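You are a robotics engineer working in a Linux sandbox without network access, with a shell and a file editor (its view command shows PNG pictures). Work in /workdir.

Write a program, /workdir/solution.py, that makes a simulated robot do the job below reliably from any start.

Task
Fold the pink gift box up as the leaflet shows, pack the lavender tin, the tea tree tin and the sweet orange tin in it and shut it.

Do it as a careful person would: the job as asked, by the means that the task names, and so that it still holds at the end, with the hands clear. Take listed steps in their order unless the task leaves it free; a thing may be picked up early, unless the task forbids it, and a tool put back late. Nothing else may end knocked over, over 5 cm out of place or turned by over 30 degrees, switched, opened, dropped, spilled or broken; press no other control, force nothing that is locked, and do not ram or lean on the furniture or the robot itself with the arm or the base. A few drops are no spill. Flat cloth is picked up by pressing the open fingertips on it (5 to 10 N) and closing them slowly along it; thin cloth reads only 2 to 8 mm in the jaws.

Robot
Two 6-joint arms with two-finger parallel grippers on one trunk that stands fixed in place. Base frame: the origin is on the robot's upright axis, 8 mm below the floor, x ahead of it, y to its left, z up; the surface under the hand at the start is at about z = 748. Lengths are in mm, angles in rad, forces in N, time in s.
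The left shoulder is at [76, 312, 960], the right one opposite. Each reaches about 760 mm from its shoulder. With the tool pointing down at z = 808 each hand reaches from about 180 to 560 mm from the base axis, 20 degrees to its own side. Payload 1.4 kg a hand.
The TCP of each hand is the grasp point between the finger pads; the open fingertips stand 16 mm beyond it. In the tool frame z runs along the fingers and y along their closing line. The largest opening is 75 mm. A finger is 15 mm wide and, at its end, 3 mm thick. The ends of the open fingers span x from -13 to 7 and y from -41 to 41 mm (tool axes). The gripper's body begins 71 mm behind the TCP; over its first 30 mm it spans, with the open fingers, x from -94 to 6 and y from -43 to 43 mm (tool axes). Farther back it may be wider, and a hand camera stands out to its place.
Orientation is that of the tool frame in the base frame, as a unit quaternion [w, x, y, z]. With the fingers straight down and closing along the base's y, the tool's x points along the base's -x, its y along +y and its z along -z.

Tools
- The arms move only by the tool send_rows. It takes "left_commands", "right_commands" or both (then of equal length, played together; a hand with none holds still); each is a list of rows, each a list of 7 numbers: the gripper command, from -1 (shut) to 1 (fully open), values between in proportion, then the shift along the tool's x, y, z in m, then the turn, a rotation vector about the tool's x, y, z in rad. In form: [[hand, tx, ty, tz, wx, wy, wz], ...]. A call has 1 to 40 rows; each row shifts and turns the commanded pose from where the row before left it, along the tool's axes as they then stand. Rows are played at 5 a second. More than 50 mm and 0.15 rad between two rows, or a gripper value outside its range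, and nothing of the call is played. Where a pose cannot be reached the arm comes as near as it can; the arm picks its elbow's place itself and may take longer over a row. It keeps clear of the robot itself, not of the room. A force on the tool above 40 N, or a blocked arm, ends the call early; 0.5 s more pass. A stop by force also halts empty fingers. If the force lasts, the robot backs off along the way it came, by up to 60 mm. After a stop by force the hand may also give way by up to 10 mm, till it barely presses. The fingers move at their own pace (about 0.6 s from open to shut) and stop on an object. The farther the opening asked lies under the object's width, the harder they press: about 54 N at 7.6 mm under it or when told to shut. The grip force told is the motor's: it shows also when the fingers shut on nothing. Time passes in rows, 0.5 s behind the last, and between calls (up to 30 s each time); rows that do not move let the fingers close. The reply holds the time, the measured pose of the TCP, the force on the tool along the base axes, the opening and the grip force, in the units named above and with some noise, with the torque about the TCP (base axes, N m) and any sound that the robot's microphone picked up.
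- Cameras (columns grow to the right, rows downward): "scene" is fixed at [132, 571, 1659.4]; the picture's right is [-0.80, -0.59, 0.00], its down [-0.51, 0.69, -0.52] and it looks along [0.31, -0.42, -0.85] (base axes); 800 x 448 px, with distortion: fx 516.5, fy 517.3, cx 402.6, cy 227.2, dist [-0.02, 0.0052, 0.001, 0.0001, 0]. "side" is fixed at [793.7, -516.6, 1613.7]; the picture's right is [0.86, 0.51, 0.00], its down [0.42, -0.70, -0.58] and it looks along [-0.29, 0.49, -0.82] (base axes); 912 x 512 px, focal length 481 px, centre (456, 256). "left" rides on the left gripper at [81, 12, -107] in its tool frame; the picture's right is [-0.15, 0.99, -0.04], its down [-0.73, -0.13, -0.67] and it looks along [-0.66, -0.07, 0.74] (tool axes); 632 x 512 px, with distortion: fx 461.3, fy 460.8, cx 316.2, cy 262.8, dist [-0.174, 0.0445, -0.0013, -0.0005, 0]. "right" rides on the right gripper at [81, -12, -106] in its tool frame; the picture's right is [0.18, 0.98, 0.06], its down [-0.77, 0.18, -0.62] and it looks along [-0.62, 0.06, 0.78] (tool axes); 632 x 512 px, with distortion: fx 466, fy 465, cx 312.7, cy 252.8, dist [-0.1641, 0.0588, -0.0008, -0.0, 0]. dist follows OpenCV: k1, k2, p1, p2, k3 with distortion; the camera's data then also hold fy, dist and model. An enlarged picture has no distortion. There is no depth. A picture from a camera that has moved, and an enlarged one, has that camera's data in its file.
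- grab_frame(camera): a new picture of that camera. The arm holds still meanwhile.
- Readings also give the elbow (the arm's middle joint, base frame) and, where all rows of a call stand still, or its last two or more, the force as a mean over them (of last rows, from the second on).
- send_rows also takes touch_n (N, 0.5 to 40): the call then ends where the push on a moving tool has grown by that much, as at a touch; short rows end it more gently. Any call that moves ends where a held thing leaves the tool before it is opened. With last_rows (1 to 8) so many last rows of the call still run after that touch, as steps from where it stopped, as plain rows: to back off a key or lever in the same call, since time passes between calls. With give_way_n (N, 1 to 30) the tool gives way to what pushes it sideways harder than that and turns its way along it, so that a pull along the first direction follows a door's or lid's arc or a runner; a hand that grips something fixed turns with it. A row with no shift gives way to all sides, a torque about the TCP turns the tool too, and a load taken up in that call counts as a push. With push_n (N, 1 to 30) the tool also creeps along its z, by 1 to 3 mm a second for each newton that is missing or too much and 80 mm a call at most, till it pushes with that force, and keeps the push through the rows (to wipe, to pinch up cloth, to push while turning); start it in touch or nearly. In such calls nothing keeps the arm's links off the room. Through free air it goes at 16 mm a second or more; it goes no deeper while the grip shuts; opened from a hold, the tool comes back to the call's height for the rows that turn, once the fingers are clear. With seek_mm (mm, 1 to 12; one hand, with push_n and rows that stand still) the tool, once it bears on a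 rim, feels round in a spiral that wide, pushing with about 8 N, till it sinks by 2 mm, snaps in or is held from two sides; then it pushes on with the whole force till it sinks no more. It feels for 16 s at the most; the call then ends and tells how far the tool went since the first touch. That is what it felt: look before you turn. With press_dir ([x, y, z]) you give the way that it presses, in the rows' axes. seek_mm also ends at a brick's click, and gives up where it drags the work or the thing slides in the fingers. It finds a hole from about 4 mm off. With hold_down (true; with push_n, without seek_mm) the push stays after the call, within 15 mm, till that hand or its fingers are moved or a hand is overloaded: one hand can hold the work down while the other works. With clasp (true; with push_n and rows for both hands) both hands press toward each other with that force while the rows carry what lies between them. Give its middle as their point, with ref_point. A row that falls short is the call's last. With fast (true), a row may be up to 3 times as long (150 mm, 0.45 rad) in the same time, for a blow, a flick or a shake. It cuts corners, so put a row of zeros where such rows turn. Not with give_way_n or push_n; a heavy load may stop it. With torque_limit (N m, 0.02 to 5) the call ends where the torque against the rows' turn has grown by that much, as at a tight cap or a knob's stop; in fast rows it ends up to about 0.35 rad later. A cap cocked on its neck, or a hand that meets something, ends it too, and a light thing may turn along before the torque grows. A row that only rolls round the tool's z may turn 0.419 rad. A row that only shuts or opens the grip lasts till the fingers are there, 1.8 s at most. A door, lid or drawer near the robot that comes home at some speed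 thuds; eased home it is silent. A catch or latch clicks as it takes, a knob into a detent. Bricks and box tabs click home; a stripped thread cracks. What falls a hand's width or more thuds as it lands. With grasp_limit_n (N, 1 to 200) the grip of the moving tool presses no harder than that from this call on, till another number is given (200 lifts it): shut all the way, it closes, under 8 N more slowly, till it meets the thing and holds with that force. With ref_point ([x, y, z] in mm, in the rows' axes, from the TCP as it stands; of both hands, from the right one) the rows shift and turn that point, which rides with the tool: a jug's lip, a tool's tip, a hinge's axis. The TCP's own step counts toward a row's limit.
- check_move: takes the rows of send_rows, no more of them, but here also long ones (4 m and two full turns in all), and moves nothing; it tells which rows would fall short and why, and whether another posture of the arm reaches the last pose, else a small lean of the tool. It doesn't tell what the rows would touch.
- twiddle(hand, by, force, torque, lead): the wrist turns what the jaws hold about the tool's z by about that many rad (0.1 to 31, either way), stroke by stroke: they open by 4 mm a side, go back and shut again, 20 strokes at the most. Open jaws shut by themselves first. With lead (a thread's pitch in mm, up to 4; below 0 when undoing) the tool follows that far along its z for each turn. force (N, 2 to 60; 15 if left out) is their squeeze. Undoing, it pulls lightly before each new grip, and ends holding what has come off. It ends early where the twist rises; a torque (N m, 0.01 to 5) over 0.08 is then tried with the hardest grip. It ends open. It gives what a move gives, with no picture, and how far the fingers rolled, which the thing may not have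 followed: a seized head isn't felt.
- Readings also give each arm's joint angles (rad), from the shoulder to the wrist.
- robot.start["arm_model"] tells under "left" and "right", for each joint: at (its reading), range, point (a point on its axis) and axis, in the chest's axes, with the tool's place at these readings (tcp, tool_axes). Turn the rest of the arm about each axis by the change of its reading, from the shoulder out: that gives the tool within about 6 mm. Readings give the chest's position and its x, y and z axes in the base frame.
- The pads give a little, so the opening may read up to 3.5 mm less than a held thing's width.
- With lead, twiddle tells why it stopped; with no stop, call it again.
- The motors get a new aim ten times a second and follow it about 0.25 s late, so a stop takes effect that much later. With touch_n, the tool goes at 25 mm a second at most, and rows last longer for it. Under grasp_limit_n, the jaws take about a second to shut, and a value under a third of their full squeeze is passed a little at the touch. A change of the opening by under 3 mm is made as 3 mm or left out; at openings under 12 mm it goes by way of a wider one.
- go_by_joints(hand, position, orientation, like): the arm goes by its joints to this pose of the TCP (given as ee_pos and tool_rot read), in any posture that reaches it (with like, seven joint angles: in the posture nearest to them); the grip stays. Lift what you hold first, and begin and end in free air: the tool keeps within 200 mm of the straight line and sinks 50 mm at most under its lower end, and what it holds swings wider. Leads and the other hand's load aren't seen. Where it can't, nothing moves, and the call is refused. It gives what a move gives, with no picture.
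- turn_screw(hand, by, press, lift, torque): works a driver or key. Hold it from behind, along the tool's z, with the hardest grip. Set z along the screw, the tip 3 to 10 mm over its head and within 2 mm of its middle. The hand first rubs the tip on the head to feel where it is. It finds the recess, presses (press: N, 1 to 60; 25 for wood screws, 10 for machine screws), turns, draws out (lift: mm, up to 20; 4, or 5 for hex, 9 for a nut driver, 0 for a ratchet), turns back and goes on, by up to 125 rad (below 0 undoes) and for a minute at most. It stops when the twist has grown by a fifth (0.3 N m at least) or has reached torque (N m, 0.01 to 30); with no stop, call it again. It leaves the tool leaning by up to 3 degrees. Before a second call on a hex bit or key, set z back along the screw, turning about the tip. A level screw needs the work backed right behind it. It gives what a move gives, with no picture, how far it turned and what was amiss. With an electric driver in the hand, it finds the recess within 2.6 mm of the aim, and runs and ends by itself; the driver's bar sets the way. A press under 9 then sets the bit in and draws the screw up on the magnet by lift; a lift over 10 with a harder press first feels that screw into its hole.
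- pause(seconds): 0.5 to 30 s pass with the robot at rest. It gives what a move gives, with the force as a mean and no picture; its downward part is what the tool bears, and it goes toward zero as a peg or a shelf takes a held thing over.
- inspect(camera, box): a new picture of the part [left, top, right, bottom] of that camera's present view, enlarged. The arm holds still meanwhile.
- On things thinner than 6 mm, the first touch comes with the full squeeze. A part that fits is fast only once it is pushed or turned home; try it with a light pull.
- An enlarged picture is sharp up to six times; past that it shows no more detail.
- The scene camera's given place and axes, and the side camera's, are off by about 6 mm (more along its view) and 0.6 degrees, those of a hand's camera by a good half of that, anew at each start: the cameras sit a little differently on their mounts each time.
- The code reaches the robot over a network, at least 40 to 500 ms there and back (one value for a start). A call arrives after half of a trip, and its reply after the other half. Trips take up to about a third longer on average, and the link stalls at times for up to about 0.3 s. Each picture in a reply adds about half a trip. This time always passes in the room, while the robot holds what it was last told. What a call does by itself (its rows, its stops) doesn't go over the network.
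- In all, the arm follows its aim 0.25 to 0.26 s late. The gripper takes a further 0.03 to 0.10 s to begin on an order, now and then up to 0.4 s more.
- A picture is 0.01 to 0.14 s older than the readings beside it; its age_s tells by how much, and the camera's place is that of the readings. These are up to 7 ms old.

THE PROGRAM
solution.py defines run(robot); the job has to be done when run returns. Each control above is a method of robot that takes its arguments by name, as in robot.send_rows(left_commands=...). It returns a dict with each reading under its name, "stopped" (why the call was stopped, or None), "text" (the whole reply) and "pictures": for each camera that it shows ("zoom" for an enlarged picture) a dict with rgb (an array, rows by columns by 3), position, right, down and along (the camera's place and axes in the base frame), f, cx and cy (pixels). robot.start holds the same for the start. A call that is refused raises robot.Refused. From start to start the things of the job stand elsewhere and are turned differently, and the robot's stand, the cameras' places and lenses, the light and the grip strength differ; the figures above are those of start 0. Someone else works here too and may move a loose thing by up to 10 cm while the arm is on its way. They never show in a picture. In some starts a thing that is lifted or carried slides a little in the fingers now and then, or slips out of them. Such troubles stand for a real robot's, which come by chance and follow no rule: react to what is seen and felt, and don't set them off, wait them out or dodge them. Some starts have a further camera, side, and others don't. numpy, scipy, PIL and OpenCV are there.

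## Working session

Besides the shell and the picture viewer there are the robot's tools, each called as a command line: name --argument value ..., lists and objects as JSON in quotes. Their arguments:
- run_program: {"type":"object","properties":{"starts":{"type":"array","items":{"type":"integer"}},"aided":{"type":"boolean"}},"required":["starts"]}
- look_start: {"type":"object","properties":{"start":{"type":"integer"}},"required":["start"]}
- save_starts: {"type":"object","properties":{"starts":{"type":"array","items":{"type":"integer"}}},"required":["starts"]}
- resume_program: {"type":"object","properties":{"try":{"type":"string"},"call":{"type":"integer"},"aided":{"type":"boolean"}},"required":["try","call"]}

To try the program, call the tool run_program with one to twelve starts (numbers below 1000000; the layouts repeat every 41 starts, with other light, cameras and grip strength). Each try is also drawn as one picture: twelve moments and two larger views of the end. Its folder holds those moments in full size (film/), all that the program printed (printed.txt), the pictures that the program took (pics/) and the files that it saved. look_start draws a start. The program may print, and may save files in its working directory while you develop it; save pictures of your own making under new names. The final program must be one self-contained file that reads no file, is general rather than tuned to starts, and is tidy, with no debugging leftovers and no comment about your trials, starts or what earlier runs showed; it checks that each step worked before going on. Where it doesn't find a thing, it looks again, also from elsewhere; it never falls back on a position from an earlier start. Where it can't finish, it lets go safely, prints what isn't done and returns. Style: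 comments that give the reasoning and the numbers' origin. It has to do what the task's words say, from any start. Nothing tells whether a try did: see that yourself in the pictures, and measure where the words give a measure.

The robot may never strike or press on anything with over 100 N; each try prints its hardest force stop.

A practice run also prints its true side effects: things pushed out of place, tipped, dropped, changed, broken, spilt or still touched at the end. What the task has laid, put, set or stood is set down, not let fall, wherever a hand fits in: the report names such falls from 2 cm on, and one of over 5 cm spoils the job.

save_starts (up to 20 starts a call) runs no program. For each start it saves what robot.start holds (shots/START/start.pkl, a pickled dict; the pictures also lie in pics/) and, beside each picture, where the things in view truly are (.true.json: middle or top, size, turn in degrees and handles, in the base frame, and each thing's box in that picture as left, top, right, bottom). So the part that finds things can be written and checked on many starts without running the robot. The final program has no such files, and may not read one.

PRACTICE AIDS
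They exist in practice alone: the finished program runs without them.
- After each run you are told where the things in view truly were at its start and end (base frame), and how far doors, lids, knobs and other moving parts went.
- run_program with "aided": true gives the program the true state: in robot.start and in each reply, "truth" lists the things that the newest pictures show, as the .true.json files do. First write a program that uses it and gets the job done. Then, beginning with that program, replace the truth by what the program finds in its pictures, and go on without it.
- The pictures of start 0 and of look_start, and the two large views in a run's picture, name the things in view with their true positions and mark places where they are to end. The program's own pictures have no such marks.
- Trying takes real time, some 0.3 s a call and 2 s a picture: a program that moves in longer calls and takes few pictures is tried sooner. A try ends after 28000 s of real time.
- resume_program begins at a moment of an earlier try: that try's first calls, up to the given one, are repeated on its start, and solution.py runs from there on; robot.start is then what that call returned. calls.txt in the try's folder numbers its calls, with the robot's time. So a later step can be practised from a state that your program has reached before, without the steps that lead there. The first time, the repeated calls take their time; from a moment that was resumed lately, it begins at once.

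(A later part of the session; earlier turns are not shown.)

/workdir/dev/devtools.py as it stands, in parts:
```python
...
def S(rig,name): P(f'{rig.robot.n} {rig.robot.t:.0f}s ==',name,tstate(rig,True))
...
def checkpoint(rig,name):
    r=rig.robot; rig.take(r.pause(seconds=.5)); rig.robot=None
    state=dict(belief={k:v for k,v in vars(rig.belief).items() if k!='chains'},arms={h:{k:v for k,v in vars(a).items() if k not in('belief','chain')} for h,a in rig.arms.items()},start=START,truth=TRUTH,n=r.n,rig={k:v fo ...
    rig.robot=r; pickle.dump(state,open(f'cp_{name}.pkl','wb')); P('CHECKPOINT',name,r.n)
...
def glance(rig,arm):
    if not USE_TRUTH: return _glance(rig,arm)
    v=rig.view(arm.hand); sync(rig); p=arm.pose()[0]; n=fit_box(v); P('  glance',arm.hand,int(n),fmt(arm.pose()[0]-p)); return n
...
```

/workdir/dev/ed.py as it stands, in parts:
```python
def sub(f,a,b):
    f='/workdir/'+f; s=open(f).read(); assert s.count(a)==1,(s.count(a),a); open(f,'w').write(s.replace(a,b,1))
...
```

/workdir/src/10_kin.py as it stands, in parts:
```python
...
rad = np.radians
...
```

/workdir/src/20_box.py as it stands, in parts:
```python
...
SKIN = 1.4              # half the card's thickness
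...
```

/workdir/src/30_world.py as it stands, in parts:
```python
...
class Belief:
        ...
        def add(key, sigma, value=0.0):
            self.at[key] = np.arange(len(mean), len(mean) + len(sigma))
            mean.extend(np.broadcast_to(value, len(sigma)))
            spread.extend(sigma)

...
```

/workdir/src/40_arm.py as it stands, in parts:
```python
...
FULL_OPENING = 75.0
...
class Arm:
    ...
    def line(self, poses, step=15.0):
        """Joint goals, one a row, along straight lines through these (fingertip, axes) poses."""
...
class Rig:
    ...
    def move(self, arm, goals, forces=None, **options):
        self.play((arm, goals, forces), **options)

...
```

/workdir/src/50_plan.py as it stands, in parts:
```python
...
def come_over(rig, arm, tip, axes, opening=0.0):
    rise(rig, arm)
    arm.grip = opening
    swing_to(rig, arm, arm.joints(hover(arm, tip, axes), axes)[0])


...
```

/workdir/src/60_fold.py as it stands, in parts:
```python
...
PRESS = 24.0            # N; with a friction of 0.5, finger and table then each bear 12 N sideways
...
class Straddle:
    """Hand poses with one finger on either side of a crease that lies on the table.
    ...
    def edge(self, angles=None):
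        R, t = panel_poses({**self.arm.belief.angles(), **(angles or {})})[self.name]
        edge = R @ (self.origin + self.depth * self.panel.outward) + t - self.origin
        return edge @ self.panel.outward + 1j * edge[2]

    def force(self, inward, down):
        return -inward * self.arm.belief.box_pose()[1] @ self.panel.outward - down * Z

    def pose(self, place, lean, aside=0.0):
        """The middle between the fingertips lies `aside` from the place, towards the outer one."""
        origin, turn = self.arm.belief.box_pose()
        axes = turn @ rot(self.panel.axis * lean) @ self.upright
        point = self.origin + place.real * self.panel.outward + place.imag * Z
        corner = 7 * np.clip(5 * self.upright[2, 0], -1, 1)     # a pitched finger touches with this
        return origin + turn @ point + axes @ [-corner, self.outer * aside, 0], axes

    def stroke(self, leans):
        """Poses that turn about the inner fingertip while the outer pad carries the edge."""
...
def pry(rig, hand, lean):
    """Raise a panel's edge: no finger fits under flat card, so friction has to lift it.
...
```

```bash
cd /workdir && cat src/60_fold.py src/65_push.py dev/e14.py
```

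```text
# ---------------------------------------------------------------------------
# Folding a panel up from the table with one hand
#
# The card springs back to 0.58 of a fold's angle beyond the first 15 degrees. A panel that is
# to stand upright by itself therefore has to be folded right over and pressed flat.
# ---------------------------------------------------------------------------

PRESS = 24.0            # N; with a friction of 0.5, finger and table then each bear 12 N sideways
LEVEL = rad(-2)         # the lean at which one open finger is on the card, the other on the table


def sprung(angle):
    return 0.58 * (angle - rad(14.5))


def carried(name):
    """The panel and all that hang on it."""
    return [name] + [child for other in CREASES if PANELS[other].parent == name
                     for child in carried(other)]


class Straddle:
    """Hand poses with one finger on either side of a crease that lies on the table.

    Places are complex numbers: outward from the crease, and up. A positive lean tips the hand
    inward, `pitch` tips it along the crease, and `roll` is the side that its camera is on.
    """

    def __init__(self, arm, name, along, roll, pitch=0.0):
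        self.arm, self.name, self.panel = arm, name, PANELS[name]
        self.origin = self.panel.pivot + along * np.abs(self.panel.axis)
        self.upright = rot(self.panel.outward * pitch) @ frame(-Z, roll * self.panel.axis)
        self.outer = self.upright[:, 1] @ self.panel.outward    # the outer finger's side in the tool
        outline = self.panel.outline.astype(np.float32)
        self.depth = max(depth for depth in np.arange(38, 51, 0.25) if cv2.pointPolygonTest(
            outline, tuple((self.origin + depth * self.panel.outward)[:2]), False) >= 0)

    def edge(self, angles=None):
        R, t = panel_poses({**self.arm.belief.angles(), **(angles or {})})[self.name]
        edge = R @ (self.origin + self.depth * self.panel.outward) + t - self.origin
        return edge @ self.panel.outward + 1j * edge[2]

    def force(self, inward, down):
        return -inward * self.arm.belief.box_pose()[1] @ self.panel.outward - down * Z

    def pose(self, place, lean, aside=0.0):
        """The middle between the fingertips lies `aside` from the place, towards the outer one."""
        origin, turn = self.arm.belief.box_pose()
        axes = turn @ rot(self.panel.axis * lean) @ self.upright
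        point = self.origin + place.real * self.panel.outward + place.imag * Z
        corner = 7 * np.clip(5 * self.upright[2, 0], -1, 1)     # a pitched finger touches with this
        return origin + turn @ point + axes @ [-corner, self.outer * aside, 0], axes

    def stroke(self, leans):
        """Poses that turn about the inner fingertip while the outer pad carries the edge."""
        edge = self.edge()
        heel = min(FULL_OPENING - 5 - edge.real, 30)
        poses = [self.pose(SKIN * 1j - heel, LEVEL, FULL_OPENING / 2)]
        for lean in leans:
            crease = heel * np.exp(-1j * (lean - LEVEL))
            span = crease.real + np.sqrt(max(self.depth ** 2 - (edge.imag - crease.imag) ** 2, 0))
            poses.append(self.pose(SKIN * 1j - heel, lean, span / 2))
        return poses

    def on_back(self, angle, radius, lean, opening):
        """The pose with the outer fingertip on the panel's outer face."""
        return self.pose((radius - SKIN * 1j) * np.exp(1j * angle), lean, -opening / 2)


def pry(rig, hand, lean):
    """Raise a panel's edge: no finger fits under flat card, so friction has to lift it.

    The inner finger presses the neighbouring panel down, the outer one squeezes the cut edge,
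    and the hand tips inward.
    """
    arm = hand.arm
    tip, axes = hand.stroke([])[0]
    sink(rig, arm, tip + 12 * Z, axes)
    if not land(rig, arm, tip, axes):
        raise Failed(f"there is nothing under the {hand.name}")
    miss = arm.pose()[0] - tip
    poses = [(tip + miss, axes) for tip, axes in hand.stroke(np.linspace(LEVEL, lean, 9))[1:]]
    arm.bearing = -28 * hand.outer          # leaves an eighth of the push on the outer finger
    rig.move(arm, [arm.goal] * 3, np.outer([0.5, 0.75, 1], -PRESS * Z))
    arm.grip = 0.0
    rig.move(arm, arm.line(poses[:1] * 4), hand.force(6.5, PRESS), grasp_limit_n=13)
    arm.bearing = -42 * hand.outer          # beyond the inner finger, to lift with the outer one
    rig.move(arm, arm.line(poses[1:], 10), hand.force(6.5, PRESS - 2))
    arm.grip = FULL_OPENING
    tip, axes = arm.pose()
    tip = tip + axes[:, 1] * hand.outer * (FULL_OPENING - arm.opening) / 2
    rig.move(arm, arm.line([(tip, axes)] * 2, 12), np.zeros(3))
    arm.bearing = 0.0
    rig.belief.reset(rig.belief.crease(hand.name), np.angle(hand.edge()) + rad(25), rad(20))
    rig.belief.nudged(5.0)


def pinch(rig, hand, depth):
    """Take a raised panel by its top edge, which pulls it upright. Returns the fingertips' height."""
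    arm, edge = hand.arm, hand.edge()
    height = min(hand.depth - depth, edge.imag - 9)
    sink(rig, arm, *hand.pose(0.8 * edge.real + 1j * height, 0.0))
    arm.grip = 0.0
    rig.move(arm, arm.line([hand.pose(1j * height, 0.0)] * 7, 4), grasp_limit_n=24)
    return height


def press_flat(rig, hand, lean):
    """Pinch a raised panel, turn it over and press it flat with the outer fingertip."""
    arm, radius = hand.arm, pinch(rig, hand, 11)
    leans = np.linspace(0, lean, 7)[1:]
    rig.move(arm, arm.line([hand.on_back(np.pi / 2 + a, radius, a, 2 * SKIN) for a in leans]), -4 * Z)
    # Pushing inward until the box just slides keeps the finger from slipping down the slope.
    force = hand.force(6, 17)
    rig.move(arm, [arm.goal] * 2, np.outer([0.6, 1], force))
    rig.move(arm, arm.line([hand.on_back(rad(a), radius, lean, 6) for a in (140, 155)], 5))
    for angle, back, opening in ((168, lean / 2, 17), (174, 0.0, 26)):
        arm.grip, arm.bearing = opening, hand.outer * opening / 2
        rig.move(arm, arm.line([hand.on_back(rad(angle), radius, back, opening)]))
    # Let it rise slowly: a panel that snaps back overshoots and loses part of its fold.
    miss = (arm.pose()[0] - arm.pose(arm.goal)[0]) * [1, 1, 0]
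    poses = [hand.on_back(a, radius, 0.0, arm.grip) for a in rad(np.r_[174, 174:80:-8])]
    goals = arm.joints([tip + miss for tip, _ in poses], [axes for _, axes in poses])[0]
    rig.move(arm, goals, np.outer(np.interp(range(len(goals)), [0, 2, 7], [0.6, 0.2, 0]), force))
    arm.bearing = 0.0
    rig.belief.x[rig.belief.at["box"][:3]] += miss
    rig.belief.reset(rig.belief.crease(hand.name), rad(96), rad(10))
    rig.belief.nudged(5.0)


def grid(xs, ys):
    """Spots on the inner face of the flat blank."""
    return np.array([[x, y, SKIN] for x in xs for y in ys], float)


# ---------------------------------------------------------------------------
# Folds that take both hands: one holds the box down, the other pushes
# ---------------------------------------------------------------------------

HOLD = 20.0             # N


class Way:
    """A hand's path: fingertips, tool axes and forces, with a price for what speaks against it."""

    def __init__(self, arm, poses, forces, price=0.0, opening=0.0):
        self.arm, self.price, self.opening = arm, price, opening
        self.tips, self.axes = map(np.array, zip(*poses))
        self.forces = np.broadcast_to(forces, self.tips.shape)

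    def room(self):
        return leeway(self.arm, self.tips, self.axes, self.forces, self.opening)


def plan_pair(rig, ways, spots, prices, card):
    """Choose one of the ways and a hold for the other hand: the way's number, spot and axes."""
    rooms = [way.room() for way in ways]
    scores = np.array([worth(room.min()) - way.price for way, (room, _) in zip(ways, rooms)])
    # Of equally good ways, those that keep to their own side leave the other arm most choice.
    aside = [centres[..., 1].mean() * np.sign(way.arm.chain.base[1]) for way, (_, centres) in zip(ways, rooms)]
    best = -np.inf, None
    for arm in rig.arms.values():
        holds = Holds(rig.other(arm), rig.belief.on_panel("floor", spots), prices, card)
        for number in [n for n in np.argsort(-scores - 0.05 * np.array(aside)) if ways[n].arm is arm][:10]:
            centres = rooms[number][1]
            score, spot, axes = holds.best(centres[np.linspace(0, len(centres) - 1, 5).astype(int)])
            if scores[number] + score > best[0]:
                best = scores[number] + score, (number, spots[spot], axes)
    if best[0] < -150:
        raise Failed("the two hands find no room to work in")
    return best[1]


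def shove(rig, arm, goals, forces, **options):
    """Move a pushing hand, while the holding one pushes back with half its level force."""
    holder = rig.other(arm)
    forces = np.broadcast_to(forces, (len(goals), 3))
    back = holder.force * Z - forces * [0.5, 0.5, 0]
    rig.play((arm, goals, forces), (holder, [holder.goal] * len(goals), back), **options)


def follow(rig, way):
    shove(rig, way.arm, way.arm.joints(way.tips, way.axes)[0], way.forces)


# The shut fingers' four long edges: corner at the tip, and direction back from it.
CORNERS = np.array([[x, y, 0] for x in (7, -7) for y in (3.1, -3.1)])
RIBS = np.array([[x, y, -1] for x in (0, -0.68) for y in (0.175, -0.175)])
DIP = 17.0              # how far a fingertip reaches below the top edge of the ear that it pushes


def dipped(axes):
    """Corners of the part of the fingers that is below an ear's top edge, from the fingertip."""
    corners, ribs = CORNERS @ axes.T, RIBS @ axes.T
    return np.r_[corners, corners + ribs * ((DIP - corners[:, 2]) / np.maximum(ribs[:, 2], 0.01))[:, None]]


def ear_ways(belief, name, choices, angles, loads):
    """For each (arm, axes), the way that pushes an ear round its upright crease."""
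    panel = PANELS[name]
    top = panel.outline[np.abs(panel.outline[:, 0]).argmax(), 0] * X + panel.pivot
    R, t = map(np.array, zip(*[belief.panel_pose(name, {name: angle}) for angle in angles]))
    normals, radial = unit(R[:, :, 2] * [1, 1, 0]), R @ panel.outward
    ways = []
    for arm, axes in choices:
        corners = dipped(axes) * [1, 1, 0]
        middle = corners.mean(0)
        leading = (corners - middle)[(normals @ corners.T).argmax(1)]
        tips = (R @ top + t + 35 * radial - DIP * Z - middle
                - normals * (np.sum(leading * normals, 1) + SKIN)[:, None])
        push = loads * panel.moment / (35 + np.sum(leading * radial, 1))
        width = np.linalg.norm(corners - middle, axis=1).max()
        ways.append(Way(arm, [(tip, axes) for tip in tips], normals * push[:, None], 2 * max(width - 14, 0)))
    return ways


def fold_ear(rig, name):
    belief = rig.belief
    choices = [(arm, axes) for arm in rig.arms.values() for axes in ORIENTATIONS
               if axes[2, 2] < -0.75 and np.abs(dipped(axes)).max() < 30]
    coarse = rad([-20, 30, 80, 130, 180])
    ways = ear_ways(belief, name, choices, coarse, np.array([0, 1, 1, 1, 1.5]))
    card = np.concatenate([belief.card()] + [belief.card([name], {name: angle}) for angle in coarse])
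    spots = grid((-25, 0, 25), (-140, -85, -30, 30, 85, 140))
    number, spot, axes = plan_pair(rig, ways, spots, 0.03 * np.abs(spots[:, 1] - PANELS[name].pivot[1]), card)
    arm = ways[number].arm
    park(rig, arm)
    hold(rig, rig.other(arm), spot, axes, HOLD)
    come_over(rig, arm, ways[number].tips[0], ways[number].axes[0])
    glance(rig, arm)
    angles = np.r_[np.linspace(belief.angles()[name] - rad(20), rad(180), 18), rad([180, 160, 140, 120, 100, 75])]
    loads = np.r_[0, 0, 0.2, 0.5, np.ones(13), 1.3, 1.5, 0.7, 0.4, 0.2, 0, 0]
    way = ear_ways(belief, name, [choices[number]], angles, loads)[0]
    sink(rig, arm, way.tips[0], way.axes[0])
    follow(rig, way)
    belief.reset(belief.crease(name), rad(92), rad(12))
    rise(rig, arm)
    let_go(rig, rig.other(arm))
RESUME='/workdir/runs/033_start3/cp_cal.pkl'
def experiment(rig):
    b=rig.belief; arm=rig.right
    for name,along,roll in(('side-',-20,1),('side+',0,-1)):
        h=Straddle(arm,name,along,roll)
        for k in range(6):
            come_over(rig,arm,*h.stroke([])[0],75); glance(rig,arm); S(rig,name)
            if np.angle(h.edge())>rad(80): break
            if np.angle(h.edge())<rad(50): pry(rig,h,rad(40))
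            else: press_flat(rig,h,rad(36))
    checkpoint(rig,'sides')
    for name in('front ear+','front ear-','back ear+','back ear-'):
        fold_ear(rig,name); S(rig,name); sync(rig)
    park(rig,rig.left); park(rig,arm); snap(rig,'end'); checkpoint(rig,'ears')
```

```bash
cd /workdir && cat src/35_edges.py dev/devtools.py dev/mk.sh dev/log.sh dev/off.py
```

```text
def edge_geometry(belief, x):
    """Cut-edge points in the base frame, with their outward normals and their panels' normals."""
    origin, turn = belief.box_pose(x)
    poses = panel_poses(belief.angles(x))
    R = (turn @ np.array([poses[name][0] for name in NAMES]))[EDGE_OWNERS]
    t = (np.array([poses[name][1] for name in NAMES]) @ turn.T + origin)[EDGE_OWNERS]
    return (np.einsum("nij,nj->ni", R, EDGE_POINTS) + t,
            np.einsum("nij,nj->ni", R, EDGE_NORMALS), R[:, :, 2])


def best_match(A, offsets, tries, rng):
    """Pick for each edge point one of its candidate offsets so that all agree with A @ z.

    z has a unit normal prior. The search anneals from several draws of that prior and returns
    the chosen offsets with their weights (near 1: agrees, near 0: hidden or mismatched).
    """
    U, S, _ = np.linalg.svd(A, full_matrices=False)
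    A = (U * S)[:, S > 0.3]
    rows, best = np.arange(len(A)), None
    reach = np.linalg.norm(A, axis=1)
    for attempt in range(tries):
        z = rng.normal(size=A.shape[1]) * (attempt > 0)
        for share in np.r_[np.geomspace(0.8, 0.02, 11), 0, 0]:
            scale = 0.7 + share * reach
            chosen = offsets[rows, np.abs(offsets - (A @ z)[:, None]).argmin(1)]
            weight = 1 / (1 + ((chosen - A @ z) / (2 * scale)) ** 2) ** 2
            weighted = A * (weight / scale ** 2)[:, None]
            z = np.linalg.solve(weighted.T @ A + np.eye(len(z)), weighted.T @ chosen)
        score = weight.sum() - z @ z / 2
        if best is None or score > best[0]:
            best = score, chosen, weight
    return best[1:]


def align(view, index, outline, contrast, noise, least):
    """Update the belief so that a model's edges lie on the picture's.

    outline(x) gives the edges' pixels at the state x, the pixels of points a little outside
    them, of points a little along them, and which of them can be seen. contrast(grid, seen)
    scores the places on a line across each edge. Returns each edge point's agreement; with
    less than `least` of it in all, the belief stays as it was.
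    """
    belief = view.belief
    index = index[np.diag(belief.P)[index] > 1e-12]
    values, vectors = np.linalg.eigh(belief.P[np.ix_(index, index)])
    root = vectors * np.sqrt(np.maximum(values, 0))
    rng = np.random.default_rng(0)
    before, x = (belief.x, belief.P), belief.x
    for stage in range(3):
        pixels, outside, along, seen = outline(x)
        across = unit(along - pixels) @ [[0, 1], [-1, 0]]
        across *= np.where(np.sum(across * (outside - pixels), 1) < 0, -1, 1)[:, None]
        seen = seen() & view.inside(pixels, -30 if stage == 0 else 3)
        agreement = np.zeros(len(pixels))
        if seen.sum() < least:
            break
        J = belief.jacobian(lambda x: np.sum(outline(x)[0] * across, 1)[seen], x, index)
        reach = int(min(70, 5 + 3 * np.linalg.norm(J @ root, axis=1).max()) if stage == 0 else 12 / stage)
        steps = np.arange(-reach - 4, reach + 4.1, 0.5)
        grid = pixels[seen, None] + across[seen, None] * steps[:, None]
        score = contrast(grid, seen) * view.inside(grid)
        left, middle, right = score[:, :-2], score[:, 1:-1], score[:, 2:]
        peak = (middle > left) & (middle >= right) & (middle > 1)
        place = steps[1:-1] + 0.25 * (right - left) / np.maximum(2 * middle - left - right, 1e-6)
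        strongest = np.argsort(-middle * peak, axis=1)[:, :4]
        offsets = np.take_along_axis(np.where(peak, place, 1e3), strongest, 1)
        belief.x, belief.P = before
        chosen, agreement[seen] = best_match(J @ root, offsets + (J @ (x - belief.x)[index])[:, None],
                                             12 if stage == 0 else 1, rng)
        belief.update(index, J, chosen, noise / np.sqrt(agreement[seen] + 1e-12))
        x = belief.x
    view.matched = pixels[seen], agreement[seen]  # DEV
    if agreement.sum() < least:
        belief.x, belief.P = before
        agreement[:] = 0
    return agreement


def fall(image, grid):
    """How much the image drops from inside to outside at each place of the grid's rows."""
    profile = cv2.GaussianBlur(sample(image, grid), (13, 1), 2.2)
    drop = np.zeros_like(profile)
    drop[:, 3:-3] = profile[:, :-6] - profile[:, 6:]
    return drop


# One finger's outline as its camera sees it (tool frame, y from the pad outward).
FINGER_OUTLINE = np.array([[7, 23.9, -50], [7, 7.9, -11.5], [7, 3.15, 16], [7, 0.4, 16],
                           [-6.8, 0.4, 16], [-39, 0.4, -31]])


def fit_fingers(view, opening):
    """Correct a hand camera's place by where the black fingers show in its picture."""
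    points, along = [], []
    for a, b, count in zip(FINGER_OUTLINE, FINGER_OUTLINE[1:], (6, 8, 3, 5, 8)):
        points += list(a + np.linspace(0, 1, count + 4)[2:-2, None] * (b - a))
        along += [unit(b - a)] * count
    points = np.array(points) + [0, opening / 2, 0]
    points, along = np.r_[points, points * [1, -1, 1]], np.r_[along, np.multiply(along, [-1, 1, -1])]

    def outline(x):
        pixels, ahead = view.pixels(np.array([points, points + along]), view.mount(x))
        return pixels, pixels + (ahead - pixels) @ [[0, 1], [-1, 0]], ahead, lambda: True

    dark = -view.smooth.max(2)
    return align(view, view.belief.at[view.camera, "camera"], outline,
                 lambda grid, _: fall(dark, grid) / 25, 1.2, 0.6 * len(points)).any()


def fit_box(view):
    """Correct the belief by the box's cut edges; returns how many edge points agree."""
    belief = view.belief
    belief.reset(belief.at["shake"], 0, [0.4] * 3 + [0.0012] * 3)
    pink = pinkness(view.smooth)
    dark = cv2.dilate(cv2.erode((view.smooth.mean(2) < 55).astype(np.uint8), np.ones((11, 11))),
                      np.ones((19, 19))).astype(np.float32)

    def outline(x):
        points, normals, faces = edge_geometry(belief, x)
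        points = points + SKIN * faces
        return (*view.pixels(points + [0 * normals, normals, np.cross(normals, faces)], view.pose(x)),
                lambda: True)

    return align(view, np.r_[view.index, belief.at["box"], belief.at["creases"]], outline,
                 lambda grid, _: fall(pink, grid) / 0.06 * (sample(dark, grid) < 0.5), 1.0, 25).sum()


# ---- dev only ----
import pickle, time, traceback, sys
from PIL import Image
np.set_printoptions(precision=1,suppress=True,linewidth=220)
_out=open('log.txt','w')
def P(*a): print(*a,file=_out,flush=True)
TRUTH={}; VIEWS=[]; USE_TRUTH=True; QUIET={'swing_to','rise','sink','park'}
SHORT={'right side':'side+','left side':'side-','right front ear':'front ear+','left front ear':'front ear-','right back ear':'back ear+','left back ear':'back ear-','front wall':'front','wall top':'top','inner wall':'inner','back wall':'back','lid':'lid','lid flap':'flap','right lid wing':'wing+','left lid wing':'wing-'}
class Spy:
    def __init__(s,robot):
        s._r=robot; s.start=robot.start; s.Refused=robot.Refused; s.n=0; s.t=0; s.fresh=set(); s.note(robot.start)
    def note(s,r):
        if 'truth' in r: s.fresh=set()
        for t in r.get('truth',[]):
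            k=SHORT.get(t['name'][14:],t['name']); TRUTH[k]=t; s.fresh.add(k)
        s.t=r.get('time_s',s.t); s.last=r
    def __getattr__(s,k):
        def f(**kw):
            s.n+=1; r=getattr(s._r,k)(**kw); s.note(r)
            if k in('send_rows','go_by_joints','pause'):
                ex=[l for l in r['text'].split('\n') if not l.startswith(('left_','right_','chest','time','right joints','left joints','stops so far'))]
                if ex: P('   !!',s.n,ex)
            return r
        return f
def true_box(fresh=None):
    b=TRUTH['pink gift box']; c=np.array(b['centre'],float); yaw=rad(b['yaw'])
    ks=[k for k in CREASES if k in TRUTH and (fresh is None or k in fresh) and k in('side+','side-','front','back','lid','flap','inner','top')]
    if len(ks)>2 and not b.get('tilt'):
        ps=panel_poses(tangles()); A=np.array([np.zeros(3)]+[ps[k][0]@PANELS[k].pivot+ps[k][1] for k in ks])@[1,1j,0]; B=np.array([c]+[TRUTH[k]['pivot'] for k in ks])@[1,1j,0]
        y=np.angle(np.sum((B-B.mean())*np.conj(A-A.mean()))); yaw+=np.clip(wrap(y-yaw),-.009,.009); m=B.mean()-A.mean()*np.exp(1j*yaw); c[:2]+=np.clip([m.real-c[0],m.imag-c[1]],-.5,.5)
    return np.r_[c,yaw]
def tangles(): return {k:rad(TRUTH[k]['now']) for k in CREASES if k in TRUTH}
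def short(k): return k.replace('front ear','fe').replace('back ear','be').replace('side','s').replace('wing','w')
_last={}
def tstate(rig,full=False):
    if 'pink gift box' not in TRUTH: return ''
    b=TRUTH['pink gift box']; fr=rig.robot.fresh
    now={'box':f"{[int(v) for v in b['centre']]},{b['yaw']%360:.0f},t{b.get('tilt')}",**{short(k):f"{TRUTH[k]['now']+0:.0f}".replace('-0','0') for k in CREASES if k in TRUTH}}
    out=' '.join(f'{k}={v}' for k,v in now.items() if (v!='0' if full else _last.get(k,'0')!=v)); _last.update(now); return out
def inbox(rig,p):
    o,R=rig.belief.box_pose(); return (p-o)@R
def S(rig,name): P(f'{rig.robot.n} {rig.robot.t:.0f}s ==',name,tstate(rig,True))
def fmt(v): return ','.join(f'{a:.0f}' if abs(a)>9.9 else f'{a:.1f}' for a in v)
_play=Rig.play
def play(rig,*moves,**kw):
    f=sys._getframe(1)
    while f.f_code.co_name in('move','shove'): f=f.f_back
    try: _play(rig,*moves,**kw)
    finally:
        a=moves[0][0]; ts=tstate(rig); B=rig.belief.box_pose()[1]
        if ts or f.f_code.co_name not in QUIET: P(rig.robot.n,f.f_code.co_name.replace('experiment',''),a.hand[0],fmt(inbox(rig,a.pose()[0])),'err',fmt((a.pose()[0]-a.pose(a.goal)[0])@B),'F',fmt(a.force@B),*(['open',a.opening,rig.robot.last.get(a.hand+'_grasp_force')] if 1<a.opening<74 else []),ts)
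Rig.play=play
_view=Rig.view
def view(rig,camera):
    v=_view(rig,camera); d=dict(vars(v)); d.pop('belief'); d.pop('smooth')
    VIEWS.append(dict(view=d,n=rig.robot.n,x=rig.belief.x.copy(),P=rig.belief.P.copy(),truth=dict(TRUTH),fresh=set(rig.robot.fresh),q={h:a.q for h,a in rig.arms.items()},opening={h:a.opening for h,a in rig.arms.items()},tbox=true_box(rig.robot.fresh) if 'pink gift box' in TRUTH else None))
    return v
Rig.view=view
def sync(rig):
    b=rig.belief; tb=true_box(rig.robot.fresh); i=b.at['box'][[0,1,3]]; b.reset(i,tb[[0,1,3]],[.4,.4,.003])
    for k,a in tangles().items(): b.reset(b.crease(k),a,0)
def snap(rig,name,cam='side',at=(0,0,20),w=170):
    v=View(rig.belief,cam,PICS[cam]); o,R=rig.belief.box_pose(); c=o+R@np.array(at,float); u=v.pixels(c); w=w*v.focal[0]/np.linalg.norm(c-v.position)
    r=rig.robot.inspect(camera=cam,box=[int(u[0]-w),int(u[1]-w*.56),int(u[0]+w),int(u[1]+w*.56)])
    Image.fromarray(r['pictures']['zoom']['rgb']).save(f's{rig.robot.n:04d}_{name}.png')
def draw(view,name):
    I=view.rgb.copy()
    for u,w in zip(*getattr(view,'matched',([],[]))): cv2.circle(I,(int(u[0]),int(u[1])),1,(0,255,0) if w>.4 else (0,0,255),-1)
    Image.fromarray(I).save(name+'.png')
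def tipsnap(rig,arm,name,w=60):
    pos,ax=arm.mount; pic=PICS[arm.hand]; c=(TIP-pos)@ax; u=c[:2]/c[2]*pic['f']+[pic['cx'],pic['cy']]
    r=rig.robot.inspect(camera=arm.hand,box=[int(u[0]-w),int(u[1]-w*.8),int(u[0]+w),int(u[1]+w*.8)])
    Image.fromarray(r['pictures']['zoom']['rgb']).save(f't{rig.robot.n:04d}_{name}.png')
def checkpoint(rig,name):
    r=rig.robot; rig.take(r.pause(seconds=.5)); rig.robot=None
    state=dict(belief={k:v for k,v in vars(rig.belief).items() if k!='chains'},arms={h:{k:v for k,v in vars(a).items() if k not in('belief','chain')} for h,a in rig.arms.items()},start=START,truth=TRUTH,n=r.n,rig={k:v for k,v in vars(rig).items() if k not in('robot','belief','arms','left','right')})
    rig.robot=r; pickle.dump(state,open(f'cp_{name}.pkl','wb')); P('CHECKPOINT',name,r.n)
RESUME=None
def run(robot):
    global PICS,START
    spy=Spy(robot)
    if RESUME:
        st=pickle.load(open(RESUME,'rb')); spy.start=st['start']; TRUTH.update({**st['truth'],**TRUTH}); spy.n=st['n']
    START=spy.start; PICS=START['pictures']; rig=Rig(spy)
    if RESUME:
        vars(rig.belief).update(st['belief']); vars(rig).update(st['rig'])
        for h,a in rig.arms.items(): vars(a).update(st['arms'][h])
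    try: experiment(rig)
    except Exception: P(traceback.format_exc()[-900:])
    S(rig,'end'); pickle.dump((START,VIEWS),open('views.pkl','wb'))
def calibrate(rig):
    b=rig.belief; b.reset(b.at['box'],true_box(),[.4,.4,.4,.003])
    for arm in(rig.left,rig.right):
        rig.anchor(arm); fit_fingers(View(b,arm.hand,PICS[arm.hand],arm),arm.opening)
    park(rig,rig.left)
    for arm in(rig.right,rig.left):
        o,R=b.box_pose()
        for at,tilt,aside,roll,h in(((0,60),.2,0,0,170),((0,0),.4,.4,1.3,120),((0,0),.9,0,0,130),((0,0),.4,-.4,-1.3,120)):
            c=o+R@np.r_[at,0]; u=unit((c-arm.chain.base)*[1,1,0])
            for extra in np.arange(0,.8,.1):
                Rm=rot(u*aside)@frame(-Z*np.cos(tilt+extra)+u*np.sin(tilt+extra),-u)@about(2,roll); d=Rm@[-.3,0,.95]
                d[2]=min(d[2],-.6); tip=c+d*h/d[2]
                if leeway(arm,tip,Rm)[0]>10: break
            else: P('skip'); continue
            try: swing_to(rig,arm,arm.joints(tip,Rm)[0])
            except Failed as e: P(e); continue
            v=rig.view(arm.hand); P(arm.hand,int(fit_box(v)),len(v.matched[1]))
        P(np.degrees(b.x[b.at[arm.hand,'joints']]),b.x[b.at[arm.hand,'stand']]*[1,1,1,57,57,57],b.x[b.at[arm.hand,'camera']][:3])
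        arm.grip=0; park(rig,arm)
_glance=glance
def glance(rig,arm):
    if not USE_TRUTH: return _glance(rig,arm)
    v=rig.view(arm.hand); sync(rig); p=arm.pose()[0]; n=fit_box(v); P('  glance',arm.hand,int(n),fmt(arm.pose()[0]-p)); return n
_plan_pair=plan_pair
def plan_pair(rig,ways,*a):
    t=time.time(); r=_plan_pair(rig,ways,*a); w=ways[r[0]]; B=rig.belief.box_pose()[1]
    P(f'PLAN {w.arm.hand} #{r[0]} room {w.room()[0].min():.0f} z',fmt(w.axes[-1][:,2]@B),'x',fmt(w.axes[-1][:,0]@B),'hold',fmt(r[1]),'z',fmt(r[2][:,2]@B),f'{time.time()-t:.1f}s'); return r
#!/bin/bash
# dev/mk.sh EXPERIMENT : builds solution.py = src + devtools + experiment
cd /workdir; cat src/*.py dev/devtools.py dev/$1.py > solution.py; python3 -m py_compile solution.py
#!/bin/bash
cut -c1-${1:-230} $(ls -d /workdir/runs/* | tail -1)/log.txt
import sys,glob; sys.path.insert(0,'/workdir/dev')
import util,pickle,time
from PIL import Image
exec(''.join(open(f).read() for f in sorted(glob.glob('/workdir/src/*.py'))))
np.set_printoptions(precision=2,suppress=True,linewidth=200)
class Fake:
    Refused=Exception
    def __init__(s,n): s.start=util.start(n)
def offrig(n,box=True):
    rig=Rig(Fake(n))
    if box:
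        t=util.truth(n)['pink gift box']; rig.belief.reset(rig.belief.at['box'],np.r_[t['centre'],rad(t['yaw'])],[.4,.4,.4,.006])
    return rig
```

```bash
cd /workdir && dev/log.sh 200; ls runs/039_start3 runs/039_start3/film; ls start0/pics; cat dev/util.py dev/ed.py dev/show.py
```

```text
33 swing_to r -112,-18,114 err 0.6,1.7,0.2 F 0.0,0.0,0.0 box=[377, -166, 751],171,t0
  glance right 120 0.3,0.4,1.4
34 56s == side- box=[377, -166, 751],171,t0
38 land r -112,-20,0.8 err 1.0,0.1,0.7 F 0.0,0.0,-2.5 
40 land r -112,-20,1.0 err 0.8,-0.2,0.9 F 0.0,0.0,-5.0 
42 pry r -110,-20,1.4 err 1.5,0.6,0.7 F 0.0,0.0,-24 
44 pry r -110,-20,2.1 err -1.1,-0.1,1.3 F 6.5,-0.0,-24 open 70.3 11.8 
46 pry r -101,-23,23 err -2.8,-2.7,1.4 F 6.5,-0.0,-22 open 54.3 7.2 box=[372, -166, 751],171,t0 s-=54
48 pry r -110,-26,33 err -1.2,-3.6,2.5 F 0.0,0.0,0.0 box=[367, -165, 751],171,t0 s-=24
  glance right 100 -0.1,0.2,0.1
53 74s == side- box=[367, -165, 751],171,t0 s-=24
57 land r -108,-19,0.6 err 0.5,1.2,0.5 F 0.0,0.0,-2.5 
59 land r -108,-19,0.7 err 0.1,0.9,0.6 F 0.0,0.0,-5.0 
61 pry r -108,-19,2.4 err 0.0,0.1,1.8 F 0.0,0.0,-24 
63 pry r -107,-19,2.2 err -0.9,0.5,1.5 F 6.5,0.0,-24 open 68.8 14.0 box=[368, -165, 751],171,t0
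65 pry r -81,-20,11 err 9.4,-0.6,-7.7 F 6.5,0.0,-22 open 19.8 0.0 s-=130
67 pry r -102,-19,27 err 1.1,0.6,-0.5 F 0.0,0.0,0.0 box=[367, -165, 751],171,t0 s-=66 fe-=-1 be-=-1
  glance right 102 0.2,0.3,-0.2
72 92s == side- box=[367, -165, 751],171,t0 s-=66 fe-=-1 be-=-1
76 pinch r -97,-17,33 err -0.5,2.9,-2.2 F 0.0,0.0,0.0 open 27.4 0.1 box=[361, -165, 751],172,t0 s-=68
78 press_flat r -71,-18,23 err 4.2,2.5,-6.1 F 0.0,0.0,-4.0 open 2.3 27.4 box=[356, -162, 751],171,t0 s-=124
80 press_flat r -70,-18,22 err 5.5,2.0,-6.4 F 6.0,0.0,-17 open 2.7 27.6 box=[355, -162, 751],171,t0 s-=126
82 press_flat r -65,-18,19 err -2.8,2.1,5.0 F 6.0,0.0,-17 open 3.0 26.5 box=[353, -161, 751],170,t0 s-=130
84 press_flat r -59,-19,10 err -4.6,1.1,4.1 F 6.0,0.0,-17 open 17.9 5.0 s-=140 fe-=-7 be-=-7
86 press_flat r -55,-18,11 err -6.8,1.8,5.5 F 6.0,0.0,-17 open 26.6 3.2 s-=142 fe-=-10 be-=-10
88 press_flat r -90,-19,34 err 4.0,-0.8,-0.8 F 0.0,0.0,0.0 open 25.8 0.0 box=[339, -160, 751],172,t0 s-=72 fe-=-1 be-=-1
  glance right 89 0.2,0.2,-0.2
93 113s == side- box=[339, -160, 751],172,t0 s-=72 fe-=-1 be-=-1
97 pinch r -98,-19,36 err -1.1,1.5,-1.2 F 0.0,0.0,0.0 open 31.2 0.2 box=[338, -160, 751],172,t0
99 press_flat r -66,-15,21 err 8.2,4.8,-9.1 F 0.0,0.0,-4.0 open 2.3 26.8 box=[321, -159, 751],173,t0 s-=123
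101 press_flat r -63,-15,21 err 12,5.1,-9.6 F 6.0,0.0,-17 open 2.7 27.6 box=[318, -159, 751],173,t0 s-=125
103 press_flat r -59,-15,18 err 1.6,5.2,2.4 F 6.0,0.0,-17 open 2.7 25.8 box=[317, -157, 751],172,t0 s-=129
105 press_flat r -53,-16,8.6 err -0.3,3.6,2.1 F 6.0,0.0,-17 open 17.9 5.3 s-=140 fe-=-6 be-=-6
107 press_flat r -49,-16,9.6 err -2.3,4.2,4.3 F 6.0,0.0,-17 open 26.6 3.2 fe-=-8 be-=-9
   !! 109 ['stopped in row 5 (right hand): the held thing left the tool; the commanded pose is now the measured one']
109 press_flat r -43,-15,12 err 0.5,-0.8,-0.0 F 0.0,0.0,0.0 open 25.8 0.3 box=[297, -158, 751],174,t0 s-=87 fe-=-1 be-=-1
tion.py", line 1255, in run
    try: experiment(rig)
         ~~~~~~~~~~^^^^^
  File "solution.py", line 1294, in experiment
    else: press_flat(rig,h,rad(36))
          ~~~~~~~~~~^^^^^^^^^^^^^^^
  File "solution.py", line 1051, in press_flat
    rig.move(arm, goals, np.outer(np.interp(range(len(goals)), [0, 2, 7], [0.6, 0.2, 0]), force))
    ~~~~~~~~^^^^^^^^^^^^^^^^^^^^^^^^^^^^^^^^^^^^^^^^^^^^^^^^^^^^^^^^^^^^^^^^^^^^^^^^^^^^^^^^^^^^^
  File "solution.py", line 710, in move
    self.play((arm, goals, forces), **options)
    ~~~~~~~~~^^^^^^^^^^^^^^^^^^^^^^^^^^^^^^^^^
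  File "solution.py", line 1215, in play
    try: _play(rig,*moves,**kw)
         ~~~~~^^^^^^^^^^^^^^^^^
  File "solution.py", line 700, in play
    raise Failed(reply["stopped"] or "an arm fell short")
<run_path>.Failed: stopped in row 5 (right hand): the held thing left the tool; the commanded pose is now the measured one

109 128s == end box=[297, -158, 751],174,t0 s-=87 fe-=-1 be-=-1
runs/039_start3:
calls.txt
film
film.png
log.txt
pics
printed.txt
solution.py
views.pkl

runs/039_start3/film:
00_50s.png
01_56s.png
02_61s.png
03_74s.png
04_79s.png
05_86s.png
06_92s.png
07_100s.png
08_106s.png
09_120s.png
10_127s.png
11_128s.png
000_left.json
000_left.png
000_right.json
000_right.png
000_scene.json
000_scene.png
000_side.json
000_side.png
import json,glob,pickle,numpy as np,cv2
from PIL import Image
def load_pic(path):
    d=json.load(open(path.replace('.png','.json')))
    d['rgb']=np.array(Image.open(path).convert('RGB'))
    return d
def project(p,X):
    X=np.asarray(X,float)
    R=np.array([p['right'],p['down'],p['along']],float)
    c=(X-np.array(p['position']))@R.T
    x=c[...,0]/c[...,2]; y=c[...,1]/c[...,2]
    if 'dist' in p:
        k1,k2,p1,p2,k3=p['dist']; r2=x*x+y*y; g=1+k1*r2+k2*r2*r2+k3*r2**3
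        x,y=x*g+2*p1*x*y+p2*(r2+2*x*x), y*g+p1*(r2+2*y*y)+2*p2*x*y
    return np.stack([p['f']*x+p['cx'],p.get('fy',p['f'])*y+p['cy']],-1)
def truth(s):
    T={}
    for f in sorted(glob.glob(f'/workdir/shots/{s}/pics/*.true.json')):
        for t in json.load(open(f))['things']: T[t['name']]=t
    return T
def start(s): return pickle.load(open(f'/workdir/shots/{s}/start.pkl','rb'))
def Rz(a): return np.array([[np.cos(a),-np.sin(a),0],[np.sin(a),np.cos(a),0],[0,0,1]])
def rectify(p,c,yaw,xr,yr,sc):
    xs=np.arange(xr[0],xr[1],1/sc); ys=np.arange(yr[1],yr[0],-1/sc)
    G=np.stack(list(np.meshgrid(xs,ys))+[np.zeros((len(ys),len(xs)))],-1)
    uv=project(p,G@Rz(yaw).T+c).astype(np.float32)-0.5
    return cv2.remap(p['rgb'],uv[...,0],uv[...,1],cv2.INTER_CUBIC)
def sub(f,a,b):
    f='/workdir/'+f; s=open(f).read(); assert s.count(a)==1,(s.count(a),a); open(f,'w').write(s.replace(a,b,1))
def between(f,a,b,new):
    f='/workdir/'+f; s=open(f).read(); i=s.index(a); j=s.index(b,i+1) if b else len(s); open(f,'w').write(s[:i]+new+s[j:])
import sys,glob
from PIL import Image,ImageDraw
# show.py PATTERN [cols] [width] [rundir] : contact sheet -> pics/w.png
d=sys.argv[4] if len(sys.argv)>4 else sorted(glob.glob('/workdir/runs/*'))[-1]
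fs=[f for p in sys.argv[1].split(',') for f in sorted(glob.glob(d+'/'+p))];c=int(sys.argv[2]) if len(sys.argv)>2 else 3;w=int(sys.argv[3]) if len(sys.argv)>3 else 500
ims=[Image.open(f).convert('RGB') for f in fs];ims=[i.resize((w,int(w*i.height/i.width)),Image.LANCZOS) for i in ims];h=max(i.height for i in ims)
W=Image.new('RGB',(c*w,h*((len(ims)+c-1)//c)))
for k,(f,i) in enumerate(zip(fs,ims)):
    ImageDraw.Draw(i).text((4,2),f.split('/')[-1],fill=(255,255,0));W.paste(i,(k%c*w,k//c*h))
W.save('/workdir/pics/w.png')
```

View /workdir/start0/pics/000_side.png

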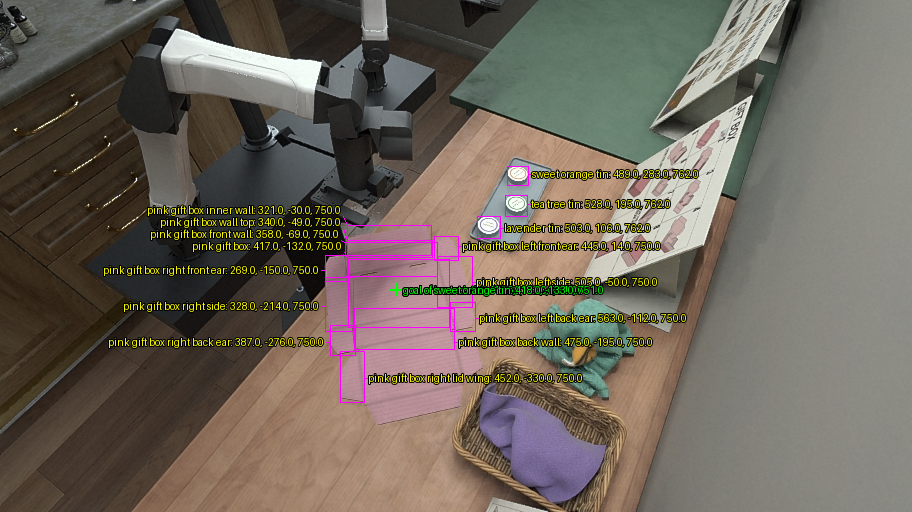

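```bash
cd /workdir && cp src/60_fold.py dev/old_fold2.py && python3 - <<'E'
import sys; sys.path.insert(0,'dev')
from ed import *
sub('src/60_fold.py',"heel = min(FULL_OPENING - 5 - edge.real, 30)","heel = self.heel = min(FULL_OPENING - 5 - edge.real, 46)")
sub('src/60_fold.py',"""    arm.grip = 0.0
    rig.move(arm, arm.line(poses[:1] * 4), hand.force(6.5, PRESS), grasp_limit_n=13)""","""    arm.grip = max(13.0, 0.42 * hand.heel)
    rig.move(arm, arm.line(poses[:1] * 4), hand.force(6.5, PRESS), grasp_limit_n=13)""")
sub('src/60_fold.py',"""    arm.grip = FULL_OPENING
    tip, axes = arm.pose()
""","""    if arm.opening < 48:
        tip, axes = hand.pose(SKIN * 1j - hand.heel, lean, arm.grip / 2)
        arm.bearing = 0.0
        rig.move(arm, arm.line([(tip + miss, axes)] * 3, 8), hand.force(7, PRESS), grasp_limit_n=25)
        rig.move(arm, arm.line([(tip + miss, axes)] * 3, 8), hand.force(9, 30))
    arm.grip = FULL_OPENING
    tip, axes = arm.pose()
""")
E
cat > dev/e15.py <<'E'
RESUME='/workdir/runs/033_start3/cp_cal.pkl'
def experiment(rig):
    b=rig.belief; arm=rig.right
    QUIET.add('land')
    for name,along,roll in(('side-',-20,1),('side+',0,-1)):
        h=Straddle(arm,name,along,roll)
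        for k in range(5):
            come_over(rig,arm,*h.stroke([])[0],75); glance(rig,arm); S(rig,name)
            if k<4: pry(rig,h,rad(40))
    checkpoint(rig,'sides')
E
dev/mk.sh e15
```

```text
(no output)
```

resume_program --try "033_start3" --call 31 --aided true

```text
start 3: the program ran to its end; ended at 90 s after 38 calls; force stops 0; side effects: gift box is still touched; gift box left side is still touched; picture: runs/040_start3/film.png
truly, at the start (base frame, mm): pink gift box middle [377.0, -166.0, 751.0], turned 171.0 degrees; lavender tin middle [368.0, 188.0, 763.0], turned 4.0 degrees; pink gift box inside top [376.0, -168.0, 752.0], turned 171.0 degrees; tea tree tin middle [371.0, 263.0, 763.0], turned -170.0 degrees; sweet orange tin middle [359.0, 119.0, 763.0], turned 153.0 degrees; tin tray middle [370.0, 193.0, 755.0], turned -16.0 degrees; pink gift box right side middle [258.0, -147.0, 751.0], turned to 0.0 degrees (shut 90.0, open 0.0); pink gift box right front ear middle [272.0, -61.0, 751.0], turned to -0.0 degrees (shut 90.0, open 0.0); pink gift box front wall middle [390.0, -81.0, 751.0], turned to -0.0 degrees (shut 90.0, open 0.0); pink gift box wall top middle [395.0, -54.0, 751.0], turned to -0.0 degrees (shut 90.0, open 0.0); pink gift box inner wall middle [399.0, -28.0, 751.0], turned to -0.0 degrees (shut 90.0, open 0.0); pink gift box right back ear middle [244.0, -231.0, 751.0], turned to 0.0 degrees (shut 90.0, open 0.0); pink gift box back wall middle [363.0, -251.0, 751.0], turned to -0.0 degrees (shut 90.0, open 0.0); pink gift box left side middle [496.0, -185.0, 751.0], turned to 0.0 degrees (shut 90.0, open 0.0); pink gift box left front ear middle [510.0, -99.0, 751.0], turned to -0.0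 degrees (shut 90.0, open 0.0); pink gift box right lid wing middle [241.0, -315.0, 751.0], turned to 0.0 degrees (shut 90.0, open 0.0)
truly, at the end (base frame, mm): pink gift box middle [360.0, -163.0, 751.0], turned 171.0 degrees; lavender tin middle [368.0, 188.0, 763.0], turned 4.0 degrees; pink gift box inside top [360.0, -165.0, 753.0], turned 171.0 degrees; tea tree tin middle [371.0, 263.0, 763.0], turned -170.0 degrees; sweet orange tin middle [359.0, 119.0, 763.0], turned 153.0 degrees; pink gift box left side middle [444.0, -177.0, 772.0], turned to 117.5 degrees (shut 90.0, open 0.0); pink gift box left front ear middle [459.0, -90.0, 773.0], turned to -1.0 degrees (shut 90.0, open 0.0); pink gift box left back ear middle [432.0, -261.0, 772.0], turned to -1.0 degrees (shut 90.0, open 0.0); pink gift box front wall middle [373.0, -79.0, 751.0], turned to 0.1 degrees (shut 90.0, open 0.0); pink gift box wall top middle [378.0, -52.0, 751.0], turned to -0.0 degrees (shut 90.0, open 0.0); pink gift box back wall middle [347.0, -248.0, 751.0], turned to -0.0 degrees (shut 90.0, open 0.0); pink gift box inner wall middle [382.0, -25.0, 751.0], turned to -0.0 degrees (shut 90.0, open 0.0); pink gift box left lid wing middle [442.0, -347.0, 751.0], turned to 0.0 degrees (shut 90.0, open 0.0); pink gift box lid middle [334.0, -328.0, 751.0], turned to 0.0 degrees (shut 90.0, open 0.0); pink gift box right side middle [241.0, -145.0, 751.0], turned to 0.0 degrees (shut 90.0, open 0.0); pink gift box right front ear middle [255.0, -58.0, 751.0], turned to 0.1 degrees (shut 90.0, open 0.0)
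truly, parts that move: pink gift box right side turns from 90 (shut) to 0 (open) degrees: 0 at the start, 0 to 0 on the way, 0 at the end; pink gift box right front ear turns from 90 (shut) to 0 (open) degrees: -0 at the start, -0 to 0.1 on the way, 0.1 at the end; pink gift box front wall turns from 90 (shut) to 0 (open) degrees: -0 at the start, -0 to 0.1 on the way, 0.1 at the end; pink gift box wall top turns from 90 (shut) to 0 (open) degrees: -0 at the start, -0 to -0 on the way, -0 at the end; pink gift box inner wall turns from 90 (shut) to 0 (open) degrees: -0 at the start, -0 to -0 on the way, -0 at the end; pink gift box right back ear turns from 90 (shut) to 0 (open) degrees: 0 at the start, 0 to 0 on the way, 0 at the end; pink gift box back wall turns from 90 (shut) to 0 (open) degrees: -0 at the start, -0 to -0 on the way, -0 at the end; pink gift box left side turns from 90 (shut) to 0 (open) degrees: 0 at the start, 0 to 130.1 on the way, 117.5 at the end
```

```bash
cd /workdir && dev/log.sh 170 | grep -v glance
```

```text
33 swing_to r -112,-19,114 err 0.8,1.1,0.7 F 0.0,0.0,0.0 box=[377, -166, 751],171,t0
34 56s == side- box=[377, -166, 751],171,t0
42 pry r -111,-19,1.4 err 1.8,0.8,0.6 F 0.0,0.0,-24 
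44 pry r -111,-20,2.0 err -0.7,-0.1,1.1 F 6.5,0.0,-24 open 69.5 9.0 box=[378, -166, 751],171,t0
46 pry r -99,-22,21 err -0.3,-2.1,-0.6 F 6.5,0.0,-22 open 50.5 0.1 box=[373, -166, 751],171,t0 s-=23
48 pry r -109,-24,30 err -0.0,-2.0,0.5 F 0.0,0.0,0.0 box=[370, -165, 751],171,t0
53 74s == side- box=[370, -165, 751],171,t0 s-=23
61 pry r -110,-18,2.4 err -0.6,1.4,1.9 F 0.0,0.0,-24 
63 pry r -107,-19,1.9 err -0.2,0.3,1.3 F 6.5,0.0,-24 open 68.4 12.3 box=[372, -165, 751],171,t0
65 pry r -85,-21,12 err 6.9,-1.4,-6.4 F 6.5,0.0,-22 open 23.2 0.0 box=[370, -165, 751],171,t0 s-=119
67 pry r -80,-21,4.7 err -2.8,-1.2,-1.3 F 7.0,0.0,-24 open 11.8 0.1 box=[365, -164, 751],171,t0 s-=130 fe-=-1 be-=-1
   !! 69 ['stopped in row 4 (right hand): the arm was blocked (hand on something outside); the commanded pose is now the measured one']
69 pry r -84,-19,10 err -0.5,1.0,0.0 F 0.0,0.0,0.0 open 13.7 0.7 box=[360, -163, 751],171,t0 s-=117
back (most recent call last):
  File "solution.py", line 1260, in run
    try: experiment(rig)
         ~~~~~~~~~~^^^^^
  File "solution.py", line 1298, in experiment
    if k<4: pry(rig,h,rad(40))
            ~~~^^^^^^^^^^^^^^^
  File "solution.py", line 1020, in pry
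    rig.move(arm, arm.line([(tip + miss, axes)] * 3, 8), hand.force(9, 30))
    ~~~~~~~~^^^^^^^^^^^^^^^^^^^^^^^^^^^^^^^^^^^^^^^^^^^^^^^^^^^^^^^^^^^^^^^
  File "solution.py", line 710, in move
    self.play((arm, goals, forces), **options)
    ~~~~~~~~~^^^^^^^^^^^^^^^^^^^^^^^^^^^^^^^^^
  File "solution.py", line 1220, in play
    try: _play(rig,*moves,**kw)
         ~~~~~^^^^^^^^^^^^^^^^^
  File "solution.py", line 700, in play
    raise Failed(reply["stopped"] or "an arm fell short")
<run_path>.Failed: stopped in row 4 (right hand): the arm was blocked (hand on something outside); the commanded pose is now the measured one

69 90s == end box=[360, -163, 751],171,t0 s-=117 fe-=-1 be-=-1
```

```bash
cd /workdir && python3 - <<'E'
import sys; sys.path.insert(0,'dev')
from ed import *
sub('src/60_fold.py',"    if arm.opening < 48:\n","    if hand.heel > 38:\n")
sub('src/60_fold.py',"        rig.move(arm, arm.line([(tip + miss, axes)] * 3, 8), hand.force(9, 30))\n","        rig.move(arm, arm.line([(tip + miss, axes)] * 3, 8), hand.force(9, 24))\n")
E
dev/mk.sh e15
```

```text
(no output)
```

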